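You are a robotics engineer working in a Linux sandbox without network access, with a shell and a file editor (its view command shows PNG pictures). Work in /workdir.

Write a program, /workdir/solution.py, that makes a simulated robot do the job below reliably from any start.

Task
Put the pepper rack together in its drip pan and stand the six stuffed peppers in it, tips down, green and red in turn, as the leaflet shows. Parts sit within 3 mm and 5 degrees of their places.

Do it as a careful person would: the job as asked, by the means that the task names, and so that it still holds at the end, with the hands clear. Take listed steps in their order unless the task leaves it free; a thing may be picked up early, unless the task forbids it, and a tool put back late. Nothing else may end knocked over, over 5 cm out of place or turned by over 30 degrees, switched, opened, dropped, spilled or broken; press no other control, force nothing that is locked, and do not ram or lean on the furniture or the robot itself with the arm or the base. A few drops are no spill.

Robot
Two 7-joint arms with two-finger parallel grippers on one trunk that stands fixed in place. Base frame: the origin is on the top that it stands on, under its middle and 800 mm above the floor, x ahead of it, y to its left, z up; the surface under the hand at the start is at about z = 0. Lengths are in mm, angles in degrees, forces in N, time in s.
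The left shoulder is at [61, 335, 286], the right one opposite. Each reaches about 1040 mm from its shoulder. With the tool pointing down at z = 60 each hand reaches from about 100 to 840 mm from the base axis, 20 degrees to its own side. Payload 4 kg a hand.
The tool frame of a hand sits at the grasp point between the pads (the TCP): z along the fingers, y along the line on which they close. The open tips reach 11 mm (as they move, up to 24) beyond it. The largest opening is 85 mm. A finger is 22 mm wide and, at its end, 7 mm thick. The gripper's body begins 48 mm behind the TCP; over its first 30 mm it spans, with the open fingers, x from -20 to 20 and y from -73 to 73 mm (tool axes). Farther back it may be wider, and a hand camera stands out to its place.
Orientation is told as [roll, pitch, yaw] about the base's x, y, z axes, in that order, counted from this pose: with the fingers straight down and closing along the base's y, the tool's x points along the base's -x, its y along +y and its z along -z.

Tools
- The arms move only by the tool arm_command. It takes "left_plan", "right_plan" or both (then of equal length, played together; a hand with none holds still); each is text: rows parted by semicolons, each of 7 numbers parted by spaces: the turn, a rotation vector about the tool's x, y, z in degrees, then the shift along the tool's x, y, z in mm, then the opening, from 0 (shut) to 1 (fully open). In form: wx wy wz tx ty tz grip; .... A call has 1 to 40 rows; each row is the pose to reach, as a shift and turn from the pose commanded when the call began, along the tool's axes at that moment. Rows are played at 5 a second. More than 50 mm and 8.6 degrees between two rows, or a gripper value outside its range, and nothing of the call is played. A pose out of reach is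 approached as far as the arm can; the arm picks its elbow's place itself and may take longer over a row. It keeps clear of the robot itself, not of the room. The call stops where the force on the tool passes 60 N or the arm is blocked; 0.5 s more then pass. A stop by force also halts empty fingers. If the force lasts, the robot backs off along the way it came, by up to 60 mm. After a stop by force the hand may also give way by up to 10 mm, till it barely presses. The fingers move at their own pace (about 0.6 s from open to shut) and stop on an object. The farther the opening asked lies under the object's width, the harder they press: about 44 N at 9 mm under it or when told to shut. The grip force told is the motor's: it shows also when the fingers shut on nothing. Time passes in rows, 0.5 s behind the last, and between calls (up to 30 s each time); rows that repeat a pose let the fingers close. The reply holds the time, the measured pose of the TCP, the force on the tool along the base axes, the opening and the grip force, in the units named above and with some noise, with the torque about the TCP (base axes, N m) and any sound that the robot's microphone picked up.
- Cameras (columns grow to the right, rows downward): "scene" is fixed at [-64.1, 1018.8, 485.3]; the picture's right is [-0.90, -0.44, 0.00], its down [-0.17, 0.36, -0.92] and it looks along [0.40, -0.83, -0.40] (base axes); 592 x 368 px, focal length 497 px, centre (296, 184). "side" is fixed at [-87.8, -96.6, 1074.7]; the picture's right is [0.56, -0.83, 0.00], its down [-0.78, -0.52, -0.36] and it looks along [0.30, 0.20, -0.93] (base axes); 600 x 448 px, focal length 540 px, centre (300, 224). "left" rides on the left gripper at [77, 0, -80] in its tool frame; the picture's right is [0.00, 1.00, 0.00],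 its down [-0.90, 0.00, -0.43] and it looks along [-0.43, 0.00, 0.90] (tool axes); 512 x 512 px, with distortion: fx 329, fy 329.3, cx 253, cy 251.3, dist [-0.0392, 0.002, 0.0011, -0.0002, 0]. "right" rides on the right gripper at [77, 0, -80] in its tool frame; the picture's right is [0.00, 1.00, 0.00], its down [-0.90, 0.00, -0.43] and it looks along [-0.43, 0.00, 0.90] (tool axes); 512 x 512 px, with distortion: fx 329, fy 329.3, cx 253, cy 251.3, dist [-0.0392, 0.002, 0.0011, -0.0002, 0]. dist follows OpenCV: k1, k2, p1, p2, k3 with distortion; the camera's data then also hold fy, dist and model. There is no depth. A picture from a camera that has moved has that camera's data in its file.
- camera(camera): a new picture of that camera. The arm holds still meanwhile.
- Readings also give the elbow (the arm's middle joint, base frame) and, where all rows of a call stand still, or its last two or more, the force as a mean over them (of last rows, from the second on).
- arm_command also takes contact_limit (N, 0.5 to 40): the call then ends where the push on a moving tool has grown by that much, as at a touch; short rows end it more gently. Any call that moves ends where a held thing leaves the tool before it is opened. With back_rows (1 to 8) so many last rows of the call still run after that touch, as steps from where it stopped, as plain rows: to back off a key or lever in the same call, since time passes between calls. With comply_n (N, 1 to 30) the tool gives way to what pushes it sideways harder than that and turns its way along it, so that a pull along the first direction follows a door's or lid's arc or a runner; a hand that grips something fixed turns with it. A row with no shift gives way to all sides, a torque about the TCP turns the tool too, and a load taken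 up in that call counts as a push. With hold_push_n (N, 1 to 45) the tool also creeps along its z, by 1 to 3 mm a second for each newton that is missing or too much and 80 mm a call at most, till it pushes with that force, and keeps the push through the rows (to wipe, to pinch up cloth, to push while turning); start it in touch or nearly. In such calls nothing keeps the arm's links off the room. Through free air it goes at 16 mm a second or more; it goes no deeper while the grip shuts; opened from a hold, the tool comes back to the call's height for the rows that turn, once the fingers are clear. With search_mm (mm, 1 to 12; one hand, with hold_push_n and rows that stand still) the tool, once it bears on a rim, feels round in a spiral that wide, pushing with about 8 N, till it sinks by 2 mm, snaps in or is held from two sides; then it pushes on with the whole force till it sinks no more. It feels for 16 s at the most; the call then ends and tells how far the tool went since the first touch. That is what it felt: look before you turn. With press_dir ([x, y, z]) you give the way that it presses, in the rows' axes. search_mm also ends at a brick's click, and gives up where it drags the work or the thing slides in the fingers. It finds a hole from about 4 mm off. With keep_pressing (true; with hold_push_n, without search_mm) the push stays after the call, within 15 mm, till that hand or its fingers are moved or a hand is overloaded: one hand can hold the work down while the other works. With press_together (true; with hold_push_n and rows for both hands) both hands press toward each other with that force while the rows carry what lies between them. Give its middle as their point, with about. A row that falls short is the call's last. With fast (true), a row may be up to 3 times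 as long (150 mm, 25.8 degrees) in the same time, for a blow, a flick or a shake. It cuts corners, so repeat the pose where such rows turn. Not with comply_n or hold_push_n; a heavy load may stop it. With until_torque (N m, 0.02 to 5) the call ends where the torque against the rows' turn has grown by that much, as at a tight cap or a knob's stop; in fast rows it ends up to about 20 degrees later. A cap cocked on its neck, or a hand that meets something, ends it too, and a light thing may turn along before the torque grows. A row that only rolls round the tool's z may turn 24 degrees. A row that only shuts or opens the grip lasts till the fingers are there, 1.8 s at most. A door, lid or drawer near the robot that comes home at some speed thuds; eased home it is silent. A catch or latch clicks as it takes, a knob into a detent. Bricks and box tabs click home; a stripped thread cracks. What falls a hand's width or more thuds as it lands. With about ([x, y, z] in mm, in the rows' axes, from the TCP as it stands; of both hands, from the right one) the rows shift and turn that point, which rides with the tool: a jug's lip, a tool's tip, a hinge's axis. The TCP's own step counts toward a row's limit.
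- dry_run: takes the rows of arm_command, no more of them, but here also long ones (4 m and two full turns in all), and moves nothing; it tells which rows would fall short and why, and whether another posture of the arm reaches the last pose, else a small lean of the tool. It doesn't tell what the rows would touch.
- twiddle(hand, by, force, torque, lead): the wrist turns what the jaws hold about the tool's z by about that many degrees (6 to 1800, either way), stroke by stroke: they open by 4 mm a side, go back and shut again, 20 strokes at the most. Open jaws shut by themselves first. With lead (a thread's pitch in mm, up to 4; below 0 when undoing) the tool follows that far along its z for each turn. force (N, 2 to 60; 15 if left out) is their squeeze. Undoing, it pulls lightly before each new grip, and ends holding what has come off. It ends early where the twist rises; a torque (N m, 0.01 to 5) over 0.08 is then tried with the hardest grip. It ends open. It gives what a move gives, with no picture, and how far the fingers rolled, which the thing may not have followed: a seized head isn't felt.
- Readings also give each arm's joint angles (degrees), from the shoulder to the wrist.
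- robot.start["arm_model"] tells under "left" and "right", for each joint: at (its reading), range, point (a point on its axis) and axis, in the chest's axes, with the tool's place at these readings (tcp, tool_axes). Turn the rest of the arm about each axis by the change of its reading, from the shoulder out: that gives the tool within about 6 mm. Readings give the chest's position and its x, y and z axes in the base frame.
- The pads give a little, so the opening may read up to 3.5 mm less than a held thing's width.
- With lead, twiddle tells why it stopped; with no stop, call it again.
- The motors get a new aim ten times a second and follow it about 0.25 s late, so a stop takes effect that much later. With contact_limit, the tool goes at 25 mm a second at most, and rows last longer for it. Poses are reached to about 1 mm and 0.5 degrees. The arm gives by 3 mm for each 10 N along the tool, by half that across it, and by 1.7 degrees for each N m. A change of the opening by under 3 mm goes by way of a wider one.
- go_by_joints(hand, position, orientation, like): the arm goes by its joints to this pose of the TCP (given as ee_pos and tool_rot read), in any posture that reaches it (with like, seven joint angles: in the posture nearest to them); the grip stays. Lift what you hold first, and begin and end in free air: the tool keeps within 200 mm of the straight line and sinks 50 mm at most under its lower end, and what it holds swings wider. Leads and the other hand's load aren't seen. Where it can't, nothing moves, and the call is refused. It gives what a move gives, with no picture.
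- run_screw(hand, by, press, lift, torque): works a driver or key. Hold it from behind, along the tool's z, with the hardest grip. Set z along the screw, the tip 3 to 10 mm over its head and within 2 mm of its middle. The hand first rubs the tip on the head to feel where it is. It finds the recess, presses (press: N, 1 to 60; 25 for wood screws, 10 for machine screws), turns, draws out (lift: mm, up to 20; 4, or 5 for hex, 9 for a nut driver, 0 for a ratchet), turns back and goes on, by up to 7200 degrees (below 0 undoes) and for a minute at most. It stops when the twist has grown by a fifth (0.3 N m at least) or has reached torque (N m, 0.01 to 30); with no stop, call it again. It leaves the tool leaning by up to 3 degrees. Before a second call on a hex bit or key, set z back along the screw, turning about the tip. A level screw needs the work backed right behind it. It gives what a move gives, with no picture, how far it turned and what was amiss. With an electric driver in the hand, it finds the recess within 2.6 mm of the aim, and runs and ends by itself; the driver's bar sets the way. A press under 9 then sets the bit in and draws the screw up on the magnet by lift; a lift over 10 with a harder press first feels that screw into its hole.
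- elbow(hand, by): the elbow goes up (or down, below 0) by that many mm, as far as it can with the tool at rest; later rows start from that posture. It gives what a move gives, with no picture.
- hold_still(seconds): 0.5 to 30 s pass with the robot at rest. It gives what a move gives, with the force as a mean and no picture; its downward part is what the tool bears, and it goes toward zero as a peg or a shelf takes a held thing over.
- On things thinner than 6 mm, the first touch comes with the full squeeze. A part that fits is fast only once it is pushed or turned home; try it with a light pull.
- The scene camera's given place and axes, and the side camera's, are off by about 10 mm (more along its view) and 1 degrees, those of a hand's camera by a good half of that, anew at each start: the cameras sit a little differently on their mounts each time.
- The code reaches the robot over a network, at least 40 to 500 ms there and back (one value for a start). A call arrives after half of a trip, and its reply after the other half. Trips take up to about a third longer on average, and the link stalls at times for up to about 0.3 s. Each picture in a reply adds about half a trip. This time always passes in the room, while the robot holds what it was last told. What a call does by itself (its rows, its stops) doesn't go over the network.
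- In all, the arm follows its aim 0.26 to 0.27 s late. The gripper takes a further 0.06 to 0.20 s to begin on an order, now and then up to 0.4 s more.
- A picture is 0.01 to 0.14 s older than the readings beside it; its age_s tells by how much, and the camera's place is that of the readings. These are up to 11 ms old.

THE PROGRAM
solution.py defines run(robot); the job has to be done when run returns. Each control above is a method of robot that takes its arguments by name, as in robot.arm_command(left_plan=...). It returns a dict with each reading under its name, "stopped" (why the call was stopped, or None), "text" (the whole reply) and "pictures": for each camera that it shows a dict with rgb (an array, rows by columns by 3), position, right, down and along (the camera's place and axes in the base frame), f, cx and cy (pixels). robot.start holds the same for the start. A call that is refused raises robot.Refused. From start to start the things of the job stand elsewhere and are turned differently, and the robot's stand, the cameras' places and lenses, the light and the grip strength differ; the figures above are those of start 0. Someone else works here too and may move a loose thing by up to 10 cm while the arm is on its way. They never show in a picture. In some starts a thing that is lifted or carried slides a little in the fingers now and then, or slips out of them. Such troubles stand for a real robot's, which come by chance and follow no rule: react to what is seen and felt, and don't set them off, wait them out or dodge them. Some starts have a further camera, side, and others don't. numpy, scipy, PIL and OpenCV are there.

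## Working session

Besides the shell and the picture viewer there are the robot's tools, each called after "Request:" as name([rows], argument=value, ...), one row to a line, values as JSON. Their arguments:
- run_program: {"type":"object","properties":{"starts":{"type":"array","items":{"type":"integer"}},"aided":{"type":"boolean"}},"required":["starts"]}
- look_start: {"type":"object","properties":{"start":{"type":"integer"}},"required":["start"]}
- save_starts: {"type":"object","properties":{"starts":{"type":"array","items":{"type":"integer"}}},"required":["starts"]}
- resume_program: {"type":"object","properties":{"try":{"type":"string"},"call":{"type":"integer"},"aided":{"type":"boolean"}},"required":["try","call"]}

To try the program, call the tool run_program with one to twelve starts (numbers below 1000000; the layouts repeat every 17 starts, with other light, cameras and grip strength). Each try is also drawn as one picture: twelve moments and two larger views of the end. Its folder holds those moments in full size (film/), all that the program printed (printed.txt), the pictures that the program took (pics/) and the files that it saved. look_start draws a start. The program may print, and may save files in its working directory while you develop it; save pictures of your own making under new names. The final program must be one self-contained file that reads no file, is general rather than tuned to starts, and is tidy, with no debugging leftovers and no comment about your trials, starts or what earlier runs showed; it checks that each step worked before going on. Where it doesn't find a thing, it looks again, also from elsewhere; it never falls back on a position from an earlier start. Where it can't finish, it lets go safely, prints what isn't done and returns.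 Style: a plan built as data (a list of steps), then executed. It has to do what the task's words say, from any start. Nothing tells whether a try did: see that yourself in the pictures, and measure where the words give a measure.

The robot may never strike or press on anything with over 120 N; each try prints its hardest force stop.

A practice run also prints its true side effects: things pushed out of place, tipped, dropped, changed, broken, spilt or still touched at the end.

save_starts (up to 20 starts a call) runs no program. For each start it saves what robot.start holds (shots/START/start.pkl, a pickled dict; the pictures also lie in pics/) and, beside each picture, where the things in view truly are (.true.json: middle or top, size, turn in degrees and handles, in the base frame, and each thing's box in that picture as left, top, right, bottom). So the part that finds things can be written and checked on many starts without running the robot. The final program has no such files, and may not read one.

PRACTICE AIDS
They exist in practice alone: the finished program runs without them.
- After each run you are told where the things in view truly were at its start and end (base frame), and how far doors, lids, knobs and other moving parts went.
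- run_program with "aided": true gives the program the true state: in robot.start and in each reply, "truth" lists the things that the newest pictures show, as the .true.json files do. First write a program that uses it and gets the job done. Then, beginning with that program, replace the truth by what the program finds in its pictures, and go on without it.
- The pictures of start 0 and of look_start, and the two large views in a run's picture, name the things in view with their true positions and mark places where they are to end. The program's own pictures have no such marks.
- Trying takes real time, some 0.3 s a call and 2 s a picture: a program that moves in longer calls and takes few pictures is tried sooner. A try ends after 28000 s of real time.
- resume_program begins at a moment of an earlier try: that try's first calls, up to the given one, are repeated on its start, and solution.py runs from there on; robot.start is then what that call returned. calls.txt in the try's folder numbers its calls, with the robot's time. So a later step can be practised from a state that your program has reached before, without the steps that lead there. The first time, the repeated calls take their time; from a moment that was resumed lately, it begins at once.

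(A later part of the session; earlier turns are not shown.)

View /workdir/view/a.png

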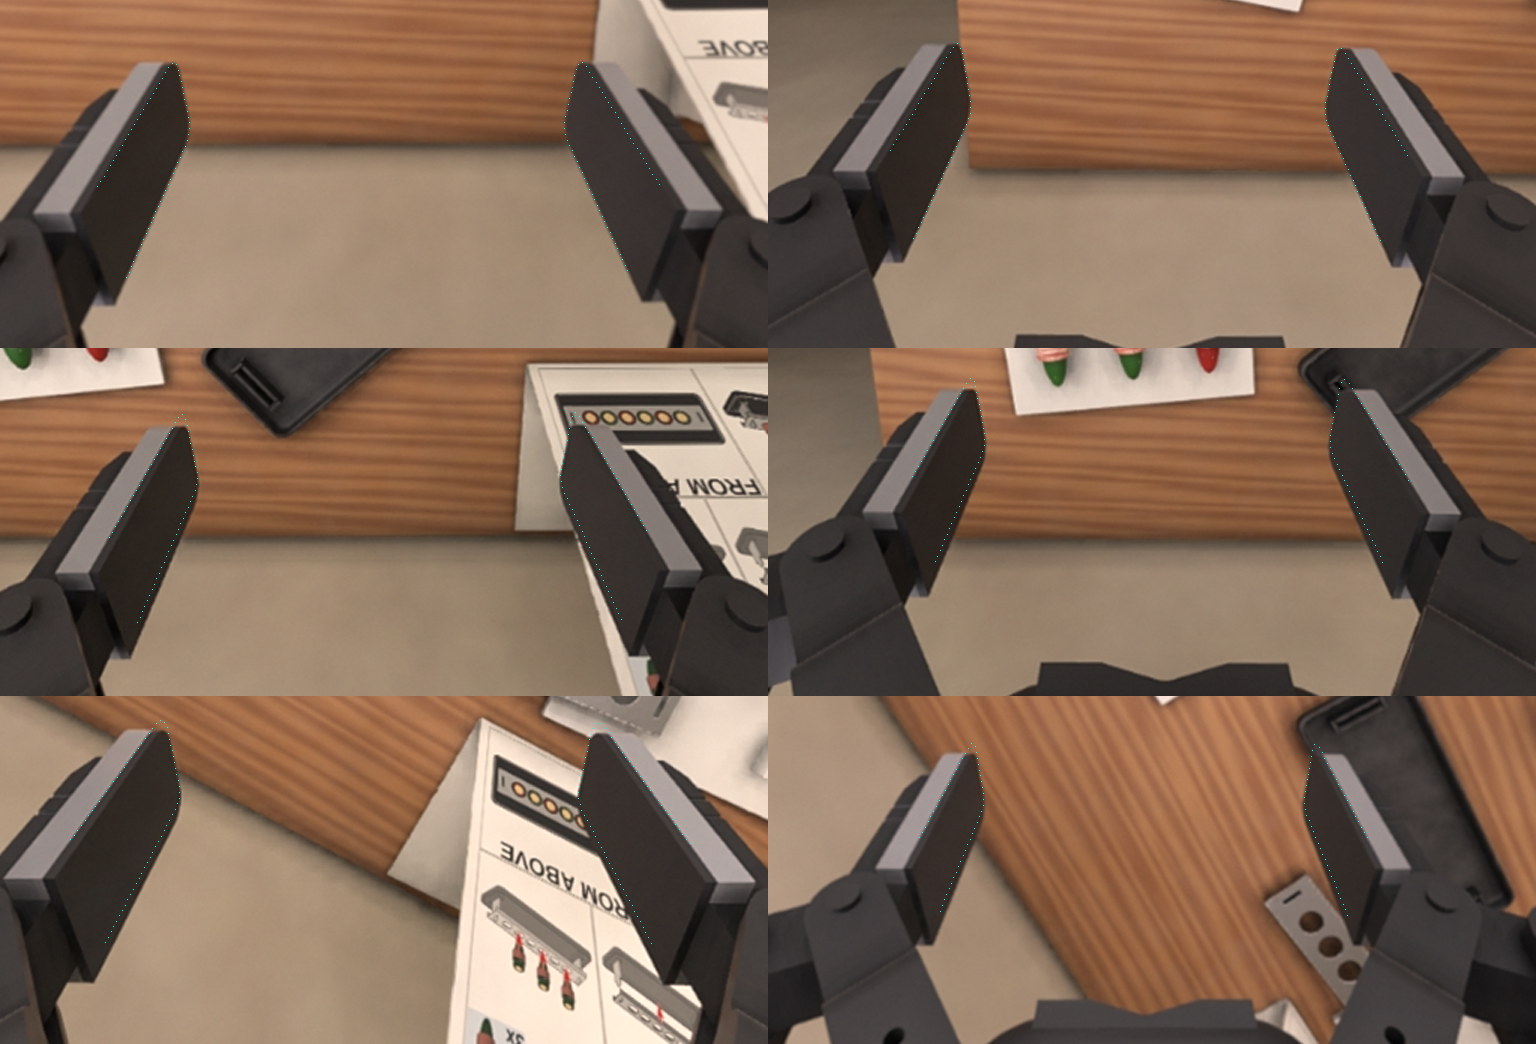

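```bash
cd /workdir && ls -la . src tools runs && cat src/10_geometry.py src/20_chain.py
```

```text
.:
total 76
drwxr-xr-x  9 agent agent  4096 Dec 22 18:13 .
drwxr-xr-x 22 root  root   4096 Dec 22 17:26 ..
drwxr-xr-x  2 agent agent  4096 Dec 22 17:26 pics
drwxr-xr-x 14 agent agent  4096 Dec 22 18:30 runs
drwxr-xr-x 39 agent agent  4096 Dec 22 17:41 shots
-rw-r--r--  1 agent agent 39504 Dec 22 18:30 solution.py
drwxr-xr-x  2 agent agent  4096 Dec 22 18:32 src
drwxr-xr-x  3 agent agent  4096 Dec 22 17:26 start0
drwxr-xr-x  2 agent agent  4096 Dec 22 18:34 tools
drwxr-xr-x  2 agent agent  4096 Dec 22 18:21 view

runs:
total 56
drwxr-xr-x 14 agent agent 4096 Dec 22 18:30 .
drwxr-xr-x  9 agent agent 4096 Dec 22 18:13 ..
drwxr-xr-x  4 agent agent 4096 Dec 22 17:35 002_start0
drwxr-xr-x  4 agent agent 4096 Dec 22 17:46 004_start0
drwxr-xr-x  4 agent agent 4096 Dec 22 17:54 005_start0
drwxr-xr-x  4 agent agent 4096 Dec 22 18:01 006_start0
drwxr-xr-x  4 agent agent 4096 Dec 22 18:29 007_start0
drwxr-xr-x  4 agent agent 4096 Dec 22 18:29 007_start4
drwxr-xr-x  4 agent agent 4096 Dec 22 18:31 008_start24
drwxr-xr-x  4 agent agent 4096 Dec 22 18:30 008_start25
drwxr-xr-x  4 agent agent 4096 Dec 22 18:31 008_start27
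drwxr-xr-x  4 agent agent 4096 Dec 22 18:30 008_start29
drwxr-xr-x  4 agent agent 4096 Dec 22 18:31 008_start30
drwxr-xr-x  4 agent agent 4096 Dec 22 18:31 008_start31

src:
total 60
drwxr-xr-x 2 agent agent  4096 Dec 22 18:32 .
drwxr-xr-x 9 agent agent  4096 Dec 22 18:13 ..
-rw-r--r-- 1 agent agent  2563 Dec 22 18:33 10_geometry.py
-rw-r--r-- 1 agent agent  6010 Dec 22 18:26 20_chain.py
-rw-r--r-- 1 agent agent 11019 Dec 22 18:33 30_vision.py
-rw-r--r-- 1 agent agent 11658 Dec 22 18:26 40_arm.py
-rw-r--r-- 1 agent agent  5758 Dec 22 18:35 50_parts.py
-rw-r--r-- 1 agent agent  8188 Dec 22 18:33 60_search.py

tools:
total 72
drwxr-xr-x 2 agent agent 4096 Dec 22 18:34 .
drwxr-xr-x 9 agent agent 4096 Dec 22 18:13 ..
-rw-r--r-- 1 agent agent  345 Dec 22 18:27 build.py
-rw-r--r-- 1 agent agent 2014 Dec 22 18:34 bundle.py
-rw-r--r-- 1 agent agent 1153 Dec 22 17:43 chk.py
-rw-r--r-- 1 agent agent 1255 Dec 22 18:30 collect.py
-rw-r--r-- 1 agent agent 4283 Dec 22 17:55 explore_lib.py
-rw-r--r-- 1 agent agent 1960 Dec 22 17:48 fit_pan.py
-rw-r--r-- 1 agent agent 1154 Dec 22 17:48 fit_pan2.py
-rw-r--r-- 1 agent agent  718 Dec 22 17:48 fit_pan3.py
-rw-r--r-- 1 agent agent 1792 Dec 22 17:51 kin0.py
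-rw-r--r-- 1 agent agent 1622 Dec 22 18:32 load.py
-rw-r--r-- 1 agent agent  663 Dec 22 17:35 mont.py
-rw-r--r-- 1 agent agent 1741 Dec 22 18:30 rec.py
-rw-r--r-- 1 agent agent 1291 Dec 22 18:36 t.py
-rw-r--r-- 1 agent agent  577 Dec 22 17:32 truth_table.py
-rw-r--r-- 1 agent agent 2444 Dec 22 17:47 vis0.py
"""Put the pepper rack together in its drip pan and stand six stuffed peppers in it.

The left hand seats every part. The right hand lifts what lies flat and passes it over upright,
and its camera watches the left hand's work. Poses are 4 x 4 matrices in the base frame; lengths
are in mm, angles in degrees and forces in N.
"""
from dataclasses import dataclass, field, replace
from itertools import product

import cv2
import numpy as np
from scipy.ndimage import gaussian_filter1d
from scipy.spatial.transform import Rotation


class Trouble(Exception):
    """A step did not work out. It may be tried again after a fresh look."""


# ---------------------------------------------------------------------------------------------
# Poses
# ---------------------------------------------------------------------------------------------

X, Y, Z = np.eye(3)
inverse = np.linalg.inv


def shift(*offset):
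    pose = np.eye(4)
    pose[:3, 3] = np.ravel(offset)
    return pose


def turn(rotation_vector):
    pose = np.eye(4)
    pose[:3, :3] = Rotation.from_rotvec(rotation_vector, degrees=True).as_matrix()
    return pose


def pose_of(axes, position):
    pose = shift(position)
    pose[:3, :3] = Rotation.from_matrix(axes).as_matrix()
    return pose


def twist(values):
    """The pose of six values: a rotation vector, then a shift."""
    return shift(values[3:]) @ turn(values[:3])


def untwist(pose):
    return np.r_[Rotation.from_matrix(pose[:3, :3]).as_rotvec(degrees=True), pose[:3, 3]]


def between(first, second, share):
    return first @ twist(share * untwist(inverse(first) @ second))


def place(x, y, z, yaw):
    return shift(x, y, z) @ turn(yaw * Z)


def carry(pose, points):
    return np.asarray(points, float) @ pose[:3, :3].T + pose[:3, 3]


def raised(pose, height):
    return shift(height * Z) @ pose


def heading(pose):
    return np.degrees(np.arctan2(pose[..., 1, 0], pose[..., 0, 0]))


def slope(pose):
    """The angle between a pose's z axis and the vertical."""
    return np.degrees(np.arccos(np.clip(pose[2, 2], -1, 1)))


def distance(a, b):
    return np.linalg.norm(a[:3, 3] - b[:3, 3])


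def unit(vectors):
    return vectors / np.maximum(np.linalg.norm(vectors, axis=-1, keepdims=True), 1e-9)


def grid(xs, ys, zs):
    return np.array(list(product(xs, ys, zs)), float)


def ring(radius, z, count=32):
    angles = np.arange(count) * 2 * np.pi / count
    return np.c_[radius * np.cos(angles), radius * np.sin(angles), np.full(count, z)]


HALF_TURN = turn(180 * Z)
TOOL_DOWN = np.diag([-1.0, 1.0, -1.0, 1.0])



# ---------------------------------------------------------------------------------------------
# The shape of an arm
# ---------------------------------------------------------------------------------------------

def finger_reach(opening):
    """How far the finger tips lie beyond the TCP."""
    return float(np.interp(opening, [0, 15, 30, 45, 56, 70, 85], [23.6, 23.4, 22.5, 20.7, 18.7, 15.3, 10.3]))


def hand_balls(opening):
    """Balls (x, y, z, radius) in the tool frame that stand for the fingers, the gripper and its camera."""
    half, tip = opening / 2, finger_reach(opening)
    finger = [(x, half + 3.7, tip - 3.7, 3.7) for x in (-7, 0, 7)]
    finger += [(x, half + radius, tip - back, radius) for x in (-5, 5) for back, radius in ((14, 6.5), (27, 8))]
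    finger += [(0, half + 8, tip - 48, 18), (0, half / 2 + 28, -68, 22), (0, 20, -90, 30), (56, 28, -158, 22)]
    middle = [(82, 0, -93, 23), (50, 0, -112, 20), (-36, 0, -100, 21), (56, 0, -158, 22)]
    middle += [(0, 0, -120, 42), (0, 0, -165, 46)]
    return np.r_[finger, np.multiply(finger, [1, -1, 1, 1]), middle]


def moved_balls(poses, balls):
    """Balls carried by a pose, or by each of a stack of poses."""
    centres = balls[:, :3] @ np.swapaxes(poses[..., :3, :3], -1, -2) + poses[..., None, :3, 3]
    return np.concatenate([centres, np.broadcast_to(balls[:, 3:], centres.shape[:-1] + (1,))], axis=-1)


def gap_between(balls, others):
    offsets = balls[..., :, None, :3] - others[..., None, :, :3]
    return (np.linalg.norm(offsets, axis=-1) - balls[..., :, None, 3] - others[..., None, :, 3]).min(axis=(-1, -2))


@dataclass
class Box:
    pose: np.ndarray
    half: tuple

    def moved(self, pose):
        return Box(pose @ self.pose, self.half)

    def corners(self):
        return carry(self.pose, grid(*[(-half, half) for half in self.half]))

    def gap(self, balls):
        beyond = np.abs((balls[..., :3] - self.pose[:3, 3]) @ self.pose[:3, :3]) - self.half
        outside = np.linalg.norm(np.maximum(beyond, 0), axis=-1) + np.minimum(beyond.max(axis=-1), 0)
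        return (outside - balls[..., 3]).min(axis=-1)


def block(xs, ys, zs):
    spans = np.array([xs, ys, zs], float)
    return Box(shift(spans.mean(axis=1)), tuple(np.ptp(spans, axis=1) / 2))


class Chain:
    """One arm's joints. Its methods take stacks of postures, each of seven joint angles."""

    LINKS = [(0, 1, 55), (1, 3, 56), (3, 5, 54), (5, 6, 48)]

    def __init__(self, start, name):
        model = start["arm_model"][name]
        chest = pose_of(np.transpose(start["chest axes"]), start["chest position"])
        self.zero = np.array(model["at"], float)
        self.points = carry(chest, model["point"])
        self.axes = unit(np.array(model["axis"]) @ chest[:3, :3].T)
        self.tool = chest @ pose_of(np.transpose(model["tool_axes"]), model["tcp"])
        self.lowest, self.highest = np.array(model["range"], float).T
        self.lowest[5] = 8.0

    def forward(self, postures):
        """The tool's poses, a point on each joint's axis, and the axes."""
        angles = np.radians(postures - self.zero)[..., None, None]
        skew = np.cross(np.eye(3), self.axes[:, None])
        turns = np.eye(3) + np.sin(angles) * skew + (1 - np.cos(angles)) * (skew @ skew)
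        steps = np.zeros(turns.shape[:2] + (4, 4))
        steps[..., :3, :3], steps[..., 3, 3] = turns, 1
        steps[..., :3, 3] = self.points - np.einsum("njab,jb->nja", turns, self.points)
        for joint in range(1, 7):
            steps[:, joint] = steps[:, joint - 1] @ steps[:, joint]
        points = np.einsum("njab,jb->nja", steps[..., :3, :3], self.points) + steps[..., :3, 3]
        return steps[:, 6] @ self.tool, points, np.einsum("njab,jb->nja", steps[..., :3, :3], self.axes)

    def follow(self, postures, targets, rounds=3, freedom=np.ones(7)):
        """The postures at some targets, got with the least joint motion, and whether they are within reach."""
        for _ in range(rounds + 1):
            tools, points, axes = self.forward(postures)
            turns = Rotation.from_matrix(targets[..., :3, :3] @ np.swapaxes(tools[:, :3, :3], 1, 2))
            errors = np.c_[(targets[..., :3, 3] - tools[:, :3, 3]) / 1000, turns.as_rotvec()]
            effects = np.concatenate([np.cross(axes, tools[:, None, :3, 3] - points) / 1000, axes], axis=2)
            effects *= freedom[:, None]
            pulls = np.linalg.solve(np.swapaxes(effects, 1, 2) @ effects + 1e-5 * np.eye(6), errors[..., None])
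            steps = np.degrees(effects @ pulls)[..., 0] * freedom
            postures = postures + steps / np.maximum(np.abs(steps).max(axis=1, keepdims=True) / 20, 1)
        return postures, np.linalg.norm(errors, axis=1) < 2e-3

    def solve(self, targets, swivels):
        """Postures with the elbow up, each swung out by about its swivel angle."""
        seeds = np.tile([0.0, 20, 0, 100, 0, 60, 0], (len(targets), 1))
        seeds[:, 2] = swivels
        tools = self.forward(seeds)[0]
        across = np.swapaxes(tools[:, :3, :3], 1, 2) @ targets[:, :3, :3]
        seeds[:, 6] = heading(across) * np.sign(self.axes[6] @ self.tool[:3, 2])
        postures, reached = self.follow(seeds, targets, 16, np.array([1, 1, 0.1, 1, 1, 1, 1]))
        postures[:, 6] = (postures[:, 6] + 180) % 360 - 180
        return postures, reached

    def play(self, postures):
        """How far the joints are from the ends of their ranges."""
        return np.minimum(postures - self.lowest, self.highest - postures).min(axis=-1)

    def link_balls(self, points):
        """Balls along the links: first six for the foot, then six for each link towards the wrist."""
        points = points.copy()
        points[:, 0, 2] = 0
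        shares = np.linspace(0, 1, 6)[:, None]
        runs = [np.pad(points[:, a, None] * (1 - shares) + points[:, b, None] * shares, [(0, 0), (0, 0), (0, 1)],
                       constant_values=radius) for a, b, radius in self.LINKS]
        return np.concatenate(runs, axis=1)
```

```bash
cd /workdir && cat src/30_vision.py src/40_arm.py
```

```text
# ---------------------------------------------------------------------------------------------
# Pictures
# ---------------------------------------------------------------------------------------------

CAMERA_TILT = 25.45
CAMERA_MOUNT = shift(77, 0, -80) @ turn(-CAMERA_TILT * Y) @ turn(90 * Z)
WOOD_COLOUR = np.array([170.0, 116.0, 82.0])


def hand_solids(opening):
    """Convex solids in the tool frame that enclose the fingers and the front of the gripper."""
    half, tip = opening / 2, finger_reach(opening)
    solids = [grid((-35, 35), (-40, 40), (-75, -66))]
    for side in (-1, 1):
        solids.append(grid((-12, 12), (side * (half - 0.7), side * (half + 9)), (tip + 1.5, tip - 40)))
        solids.append(grid((-12, 12), (side * half, side * (half + 14)), (tip - 7, tip - 40)))
        solids.append(np.r_[grid((-20, 20), (side * (half - 4), side * (half + 24)), [tip - 36]),
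                            grid((-20, 20), (side * 5, side * 75), [-70])])
    return solids


class Picture:
    """A hand camera's picture, without its distortion and balanced on the colour of the table."""

    def __init__(self, data, arm):
        self.arm, self.tool = arm, arm.pose
        self.focal = np.array([data["f"], data.get("fy", data["f"])], float)
        self.centre = np.array([data["cx"], data["cy"]], float)
        lens = np.array([[self.focal[0], 0, self.centre[0]], [0, self.focal[1], self.centre[1]], [0, 0, 1]])
        raw = np.asarray(data["rgb"], np.float32)
        self.size = raw.shape[1::-1]
        maps = cv2.initUndistortRectifyMap(lens, np.array(data.get("dist", [0] * 5), float), None, lens,
                                           self.size, cv2.CV_32FC1)
        self.rgb = cv2.remap(raw, *maps, cv2.INTER_CUBIC, borderMode=cv2.BORDER_REPLICATE) * self._gains(raw)
        self.fingers = [carry(each.pose, solid) for each in (arm, arm.other) for solid in hand_solids(each.width)]
        self.links = np.r_[arm.balls()[:12], arm.other.balls()]

    @staticmethod
    def _gains(raw):
        red, green, blue = np.moveaxis(raw[::4, ::4], 2, 0)
        share = (green - blue) / np.maximum(red - blue, 1)
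        wood = (red > 1.45 * blue) & (red > 45) & (share > 0.2) & (share < 0.6)
        if wood.mean() < 0.03:
            return np.ones(3, np.float32)
        return (WOOD_COLOUR / np.median(raw[::4, ::4][wood], axis=0)).astype(np.float32)

    @property
    def camera(self):
        return self.tool @ self.arm.mount

    def project(self, points, camera=None):
        camera = self.camera if camera is None else camera
        local = (points - camera[:3, 3]) @ camera[:3, :3]
        return local[..., :2] / np.maximum(local[..., 2:], 5.0) * self.focal + self.centre

    def free_view(self, hidden_by=()):
        """The mask of the pixels that neither the robot nor any of some convex solids covers."""
        mask = np.zeros(self.size[::-1], np.uint8)
        mask[4:-4, 4:-4] = 1
        camera = self.camera
        for solid in self.fingers + list(hidden_by):
            if carry(inverse(camera), solid)[:, 2].min() > -20:
                cv2.fillConvexPoly(mask, cv2.convexHull(self.project(solid).round().astype(np.int32)), 0)
        for ball in self.links[self.links[:, 3] >= 20]:
            rim = ball[:3] + ring(ball[3], 0, 12) @ camera[:3, :3].T
            if (ball[:3] - camera[:3, 3]) @ camera[:3, 2] > ball[3]:
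                cv2.fillConvexPoly(mask, self.project(rim).astype(np.int32), 0)
        return cv2.erode(mask, np.ones((3, 3), np.uint8))

    def sample(self, image, pixels):
        pixels = pixels.astype(np.float32)
        return cv2.remap(image, pixels[..., 0], pixels[..., 1], cv2.INTER_LINEAR)

    def find_edges(self, pixels, normals, reach, contrast):
        """Along each normal: the offset of the most telling edge within reach, and its strength."""
        steps = np.arange(-reach - 2.5, reach + 2.51, 0.5)
        profiles = self.sample(self.rgb, pixels[:, None] + steps[None, :, None] * normals[:, None])
        slopes = 2 * gaussian_filter1d(profiles, 1.5, axis=1, order=1)
        strength = np.linalg.norm(slopes, axis=2) / 3 ** 0.5 if contrast is None else slopes @ contrast
        before, here, after = strength[:, 3:-5], strength[:, 4:-4], strength[:, 5:-3]
        steps = steps[4:-4]
        merit = np.where((here >= before) & (here > after), here * np.exp(-0.5 * (steps / reach) ** 2), 0)
        best = (np.arange(len(pixels)), merit.argmax(axis=1))
        bend = np.minimum(before[best] - 2 * here[best] + after[best], -1e-6)
        offsets = steps[best[1]] + 0.5 * np.clip((before[best] - after[best]) / (2 * bend), -1, 1)
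        return offsets, np.where(merit[best] > 0, here[best], 0)


# ---------------------------------------------------------------------------------------------
# Fitting a shape's outline to the edges in pictures
# ---------------------------------------------------------------------------------------------

EDGE_FLOOR = 2.0


@dataclass
class Shape:
    """Convex solids (each a cloud of corners), openings through them and further visible rims."""
    solids: list
    openings: list = field(default_factory=list)
    rims: list = field(default_factory=list)
    contrast: object = None
    shown: object = None

    def outline(self, picture, camera):
        """Points of the outline seen from a camera (posed in the shape's frame), and their outward normals."""
        hulls = [hull_of(picture, camera, solid) for solid in self.solids]
        runs = [(corners, pixels, [h[1] for h in hulls if h[1] is not pixels]) for corners, pixels in hulls]
        runs += [(*hull_of(picture, camera, rim), []) for rim in self.rims]
        points, normals = [], []
        for corners, pixels, others in runs:
            spots, places, outward = walk_round(corners, pixels)
            keep = ~covered(places, others)
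            points.append(spots[keep])
            normals.append(outward[keep])
        for mouths in self.openings:
            ends = [hull_of(picture, camera, mouth) for mouth in mouths]
            for (corners, pixels), (_, other) in zip(ends, ends[::-1]):
                spots, places, outward = walk_round(corners, pixels)
                keep = covered(places, [other], 0)
                points.append(spots[keep])
                normals.append(-outward[keep])
        points, normals = np.concatenate(points), np.concatenate(normals)
        keep = slice(None) if self.shown is None else self.shown(points)
        return points[keep], normals[keep]


def hull_of(picture, camera, corners):
    pixels = picture.project(corners, camera)
    order = cv2.convexHull(pixels.astype(np.float32), returnPoints=False).ravel()
    depths = (corners[order] - camera[:3, 3]) @ camera[:3, 2]
    return np.c_[corners[order], np.maximum(depths, 5.0)], pixels[order]


def walk_round(corners, pixels, spacing=4.0):
    """Evenly spaced points round a projected polygon: in space, in the picture, and their normals."""
    sides = np.roll(pixels, -1, axis=0) - pixels
    lengths = np.linalg.norm(sides, axis=1)
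    ends = np.cumsum(lengths)
    spacing = max(spacing, ends[-1] / 300)
    marks = np.arange(spacing / 2, ends[-1], spacing)
    index = np.searchsorted(ends, marks)
    share = (1 - (ends[index] - marks) / lengths[index])[:, None]
    first, second = corners[index], np.roll(corners, -1, axis=0)[index]
    in_space = share * first[:, 3:] / (share * first[:, 3:] + (1 - share) * second[:, 3:])
    return ((first + in_space * (second - first))[:, :3], pixels[index] + share * sides[index],
            unit(sides[index][:, ::-1] * [1, -1]))


def covered(places, polygons, margin=1.0):
    """Which picture points lie in any of some convex polygons, or within a margin of one."""
    inside = np.zeros(len(places), bool)
    for polygon in polygons:
        outward = unit((np.roll(polygon, -1, axis=0) - polygon)[:, ::-1] * [1, -1])
        inside |= (places @ outward.T - (polygon * outward).sum(axis=1)).max(axis=1) < margin
    return inside


class Match:
    """The edges found in one picture near a posed shape's outline."""

    def __init__(self, picture, shape, pose, reach, mask):
        camera = inverse(pose) @ picture.camera
        points, normals = shape.outline(picture, camera)
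        pixels = picture.project(points, camera)
        column, row = np.clip(pixels, 0, np.array(picture.size) - 1).astype(int).T
        seen = mask[row, column] > 0
        self.picture, self.count = picture, int(seen.sum())
        points, normals, pixels = points[seen], normals[seen], pixels[seen]
        offsets, strength = np.zeros((2, 0))
        if self.count:
            offsets, strength = picture.find_edges(pixels, normals, reach, shape.contrast)
        found = strength > EDGE_FLOOR
        self.points, self.normals = points[found], normals[found]
        self.edges = (pixels + offsets[:, None] * normals)[found]
        self.weights = np.sqrt(np.minimum(strength[found] / (4 * EDGE_FLOOR), 1))

    def gaps(self, pose, camera=None):
        pixels = self.picture.project(carry(pose, self.points), camera)
        return ((pixels - self.edges) * self.normals).sum(axis=1)

    def agreeing(self, pose):
        return int((np.abs(self.gaps(pose)) < 1.0).sum())


@dataclass
class Fit:
    pose: np.ndarray
    agreement: float
    count: int

    def good(self, agreement=0.6, count=25):
        return self.agreement >= agreement and self.count >= count


def narrow_down(residuals, values, reach):
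    """Least squares that discounts gaps far beyond the reach, and draws each value towards zero."""
    ones = np.eye(len(values))
    for scale in (0.5, 0.3, 0.2, 0.2, 0.2):
        gaps = residuals(values)
        slopes = np.array([(residuals(values + 1e-3 * one) - gaps) / 1e-3 for one in ones])
        weighted = slopes / (1 + (gaps / (0.1 + scale * reach)) ** 2)
        values = values - np.linalg.solve(weighted @ slopes.T + ones, weighted @ gaps + values)
    return values


def fit_shape(shape, guess, pictures, play, reaches=(8, 5, 3, 2), hidden_by=(), axes=np.eye(4)):
    """Refine a pose. Play is how far it may be off, as a twist in the axes given in the shape's frame."""
    play = np.array(play, float)
    free = play > 0

    def posed(values):
        change = np.zeros(6)
        change[free] = values * play[free]
        return guess @ axes @ twist(change) @ inverse(axes)

    def residuals(values):
        pose = posed(values)
        return np.concatenate([match.gaps(pose) * match.weights for match in matches])

    values = np.zeros(free.sum())
    masks = [picture.free_view(hidden_by) for picture in pictures]
    for reach in reaches:
        matches = [Match(picture, shape, posed(values), reach, mask) for picture, mask in zip(pictures, masks)]
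        values = narrow_down(residuals, values, reach) if free.any() else values
    pose, count = posed(values), sum(match.count for match in matches)
    return Fit(pose, sum(match.agreeing(pose) for match in matches) / max(count, 1), count)



# ---------------------------------------------------------------------------------------------
# An arm and its basic moves
# ---------------------------------------------------------------------------------------------

FULL_OPENING = 85.0


class Arm:
    """One arm: its readings, the part in its hand (posed in the tool frame) and its commands."""

    def __init__(self, robot, name):
        self.robot, self.name, self.chain = robot, name, Chain(robot.start, name)
        self.mount, self.other, self.load = CAMERA_MOUNT, None, None
        self._read(robot.start)
        self.aim, self.opening = self.pose, min(self.width, FULL_OPENING)

    def _read(self, reply):
        axes = Rotation.from_euler("xyz", reply[f"{self.name}_tool_rot"], degrees=True).as_matrix()
        self.pose = pose_of(axes, reply[f"{self.name}_ee_pos"]) @ TOOL_DOWN
        self.joints = np.array(reply[f"{self.name}_joint angles"], float)
        self.width = float(reply[f"{self.name}_width"])

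    def _call(self, command, target, **arguments):
        """Send a command and take in its reply. Tells whether the command was cut short."""
        try:
            reply = command(**arguments)
        except self.robot.Refused as refusal:
            raise Trouble(f"the {self.name} arm refused a move: {refusal}") from refusal
        self._read(reply)
        self.other._read(reply)
        short = any("out of reach" in key for key in reply)
        self.aim = self.pose if short or reply["stopped"] else between(target, self.pose, 0.3)
        for arm in (self, self.other):
            if arm.load and arm.width < arm.opening + 1.5:
                lost, arm.load = arm.load, None
                raise Trouble(f"the {lost.kind.name} slipped out of the {arm.name} hand")
        if short:
            raise Trouble(f"the {self.name} arm fell short of its aim")
        return bool(reply["stopped"])

    def _rows(self, poses, step):
        """Rows of at most a step each along some poses: as many as one call takes, and the poses left over."""
        marks = np.array([np.zeros(6)] + [untwist(inverse(self.aim) @ pose) for pose in poses])
        count = 1 + max(1, np.argmax(np.r_[np.linalg.norm(marks[1:, :3], axis=1) > 170, True]))
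        changes = np.diff(marks[:count], axis=0)
        lengths = np.maximum(np.linalg.norm(changes[:, :3], axis=1) / 8, np.linalg.norm(changes[:, 3:], axis=1) / step)
        ends = np.r_[0, np.cumsum(lengths + 1e-6)]
        stops = np.linspace(0, ends[-1], int(np.ceil(ends[-1])) + 1)[1:39]
        rows = np.transpose([np.interp(stops, ends, column) for column in marks[:count].T])
        return rows, poses[int((ends[1:] < stops[-1] + 1e-9).sum()):]

    def _play(self, rows, **options):
        plan = "; ".join(" ".join(f"{value:.3f}" for value in (*row, self.opening / FULL_OPENING)) for row in rows)
        return self._call(self.robot.arm_command, self.aim @ twist(rows[-1]), **{f"{self.name}_plan": plan}, **options)

    def move(self, *poses, step=40.0):
        """Go through free air, in straight lines from pose to pose."""
        while len(poses):
            rows, poses = self._rows(poses, step)
            if self._play(rows if len(poses) else np.r_[rows, rows[-1:], rows[-1:]]):
                raise Trouble(f"the {self.name} arm was stopped on its way")

    def feel(self, *poses, force):
        """Go slowly through some poses, up to a touch of the given force. Tells whether there was one."""
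        while len(poses):
            rows, poses = self._rows(poses, 4.0)
            if self._play(rows, contact_limit=force):
                return True
        return False

    def swing(self, posture):
        """Go by the joints to a posture."""
        target = self.chain.forward(posture[None])[0][0]
        angles = Rotation.from_matrix((target @ TOOL_DOWN)[:3, :3]).as_euler("xyz", degrees=True)
        if self._call(self.robot.go_by_joints, target, hand=self.name, position=target[:3, 3].tolist(),
                      orientation=angles.tolist(), like=posture.tolist()):
            raise Trouble(f"the {self.name} arm was stopped on its way")
        self._call(self.robot.hold_still, self.aim, seconds=0.5)

    def set_fingers(self, opening):
        if abs(opening - self.opening) > 0.5:
            self.opening = opening
            self._play(np.zeros((2, 6)))

    def let_go(self, opening):
        self.load = None
        self.set_fingers(opening)

    def look(self):
        return Picture(self.robot.camera(camera=self.name)["pictures"][self.name], self)

    def balls(self):
        links = self.chain.link_balls(self.chain.forward(self.joints[None])[1])[0]
        return np.r_[links, moved_balls(self.pose, hand_balls(self.width))]

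    def carried(self):
        """The part in the hand, posed in the base frame."""
        return replace(self.load, pose=self.pose @ self.load.pose)


# ---------------------------------------------------------------------------------------------
# Choosing postures and routes
# ---------------------------------------------------------------------------------------------

SWIVELS = (-50, -25, 0, 25)
TRAVEL_MARGIN = 18.0
TABLE_TOP = block((-500, 1500), (-1500, 1500), (-100, 0))
MAST = block((-150, 85), (-50, 50), (0, 125)), block((-150, 30), (-40, 40), (0, 900))
BEHIND_AND_BESIDE = block((-400, -120), (-1500, 1500), (0, 900)), block((-400, 1500), (-1200, -800), (0, 900))


class Planner:
    """Rates the courses that an arm might take among the room's furniture and the things on the table.

    A course is a list of tool poses: the arm travels to the first and goes on in straight lines.
    """

    def __init__(self, arm, furniture, things, opening=None, load=None, others=None):
        self.arm, self.chain = arm, arm.chain
        self.furniture, self.things = [*MAST, *BEHIND_AND_BESIDE, *furniture], [TABLE_TOP, *things]
        self.hand = hand_balls(arm.width if opening is None else opening)
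        load = load or arm.load
        self.load = moved_balls(load.pose, load.kind.balls) if load else np.zeros((0, 4))
        self.others = (arm.other.balls() if others is None else others) * [1, 1, 1, 1.25]

    def gaps(self, postures, with_load):
        """For each posture: the room left towards furniture and robot, and towards table and things."""
        tools, points, _ = self.chain.forward(postures)
        links, hand = self.chain.link_balls(points), moved_balls(tools, np.r_[self.hand, self.load])
        moving = np.concatenate([links[:, 7:], hand], axis=1)
        wide = [box.gap(moving) - 8 for box in self.furniture]
        wide += [gap_between(moving, self.others), gap_between(hand, links[:, :10]) - 12]
        bare = moving if with_load else moving[:, :moving.shape[1] - len(self.load)]
        return np.min(wide, axis=0), np.min([box.gap(bare) for box in self.things], axis=0)

    def _costs(self, postures, courses):
        """The cost of going along each course from a posture at its start: infinite where it can't be done."""
        worst = np.full((3, len(postures)), np.inf)
        for index in range(courses.shape[1]):
            postures, reached = self.chain.follow(postures, courses[:, index], 5 if index else 1)
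            play = np.where(reached, self.chain.play(postures), -1)
            worst = np.minimum(worst, [play, *self.gaps(postures, False)])
        play, wide, close = worst
        costs = np.maximum(14 - play, 0) / 2 + np.maximum(40 - wide, 0) / 8 + np.maximum(4 - close, 0)
        return np.where((play > 3) & (wide > 0) & (close > 0.3), costs, np.inf)

    def rate(self, courses):
        """For each course: its cost, in about the seconds that it takes, and the best posture to start it in."""
        courses = np.repeat(np.array(courses), len(SWIVELS), axis=0)
        swivels = np.resize(SWIVELS, len(courses))
        postures, reached = self.chain.solve(courses[:, 0], swivels)
        costs = np.abs(postures - self.arm.joints).max(axis=1) / 40 + np.abs(swivels + 10) / 40
        usable = reached & (self.chain.play(postures) > 3)
        costs[~usable] = np.inf
        if usable.any():
            costs[usable] += self._costs(postures[usable], courses[usable])
        best = costs.reshape(-1, len(SWIVELS)).argmin(axis=1) + np.arange(0, len(costs), len(SWIVELS))
        return costs[best], postures[best]

    def _clear(self, path):
        gaps = np.min(self.gaps(path, True), axis=0) - TRAVEL_MARGIN
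        left, ahead = (np.cumsum(np.r_[0, np.abs(np.diff(way, axis=0)).max(axis=1)]) for way in (path, path[::-1]))
        allowed = np.minimum(np.minimum(gaps[0] + left / 2, gaps[-1] + ahead[::-1] / 2) - 2, 0)
        return (gaps >= allowed).all() and self.chain.play(path[1:]).min() > min(2, self.chain.play(path[0]) - 1)

    def _lifted(self, posture, height):
        tool = self.chain.forward(posture[None])[0][0]
        return self.chain.follow(posture[None], raised(tool, height), 8)[0][0]

    def _routes(self, goal):
        """Lists of postures from here to a goal, the shortest first."""
        start = self.arm.joints
        yield [start, goal]
        for height in (50, 120, 220):
            above_start, above_goal = self._lifted(start, height), self._lifted(goal, height)
            yield from ([start, above_goal, goal], [start, above_start, goal], [start, above_start, above_goal, goal])
        for height, share in product((50, 150), (0.5, 0, 1)):
            home = np.r_[0, 5, 0, 105, 0, 70, start[6] + share * (goal[6] - start[6])]
            yield [start, self._lifted(start, height), home, self._lifted(goal, height), goal]

    def _glides(self, tools, course, goal):
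        """Whether rows along some tool poses keep clear and end in a posture about as good as the goal."""
        path = [self.arm.joints]
        for tool in tools:
            posture, reached = self.chain.follow(path[-1][None], tool, 2)
            if not reached[0]:
                return False
            path.append(posture[0])
        got, planned = self._costs(np.array([path[-1], goal]), np.array([course, course]))
        elbows = self.chain.forward(np.array([path[-1], goal]))[1][:, 3]
        return self._clear(np.array(path)) and got < planned + 2.5 and np.linalg.norm(elbows[0] - elbows[1]) < 170

    def travel(self, courses, extra_costs=0.0):
        """Go to the start of the best course that can be reached. Returns its index."""
        costs, postures = self.rate(courses)
        costs = costs + extra_costs
        for index in np.argsort(costs)[:min(8, np.isfinite(costs).sum())]:
            for route in self._routes(postures[index]):
                stretches = [np.linspace(first, second, int(np.abs(second - first).max() / 3) + 2)[1:]
                             for first, second in zip(route, route[1:])]
                path = np.concatenate([route[:1], *stretches])
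                if not self._clear(path):
                    continue
                tools = [*self.chain.forward(path[1:])[0][:-1], courses[index][0]]
                if self._glides(tools, courses[index], route[-1]):
                    self.arm.move(*tools)
                else:
                    for posture in route[1:]:
                        self.arm.swing(posture)
                return index
        raise Trouble(f"the {self.arm.name} arm has no clear way to its goal")


def viewpoint(target, reach, yaw, slant):
    """The tool pose whose camera sees a point from some way off, looking down at a slant from the vertical."""
    tool = turn(yaw * Z) @ TOOL_DOWN @ turn((CAMERA_TILT - slant - 5) * Y)
    spot = carry(tool @ CAMERA_MOUNT @ turn(5 * X), reach * Z)
    return shift(target - spot) @ tool
```

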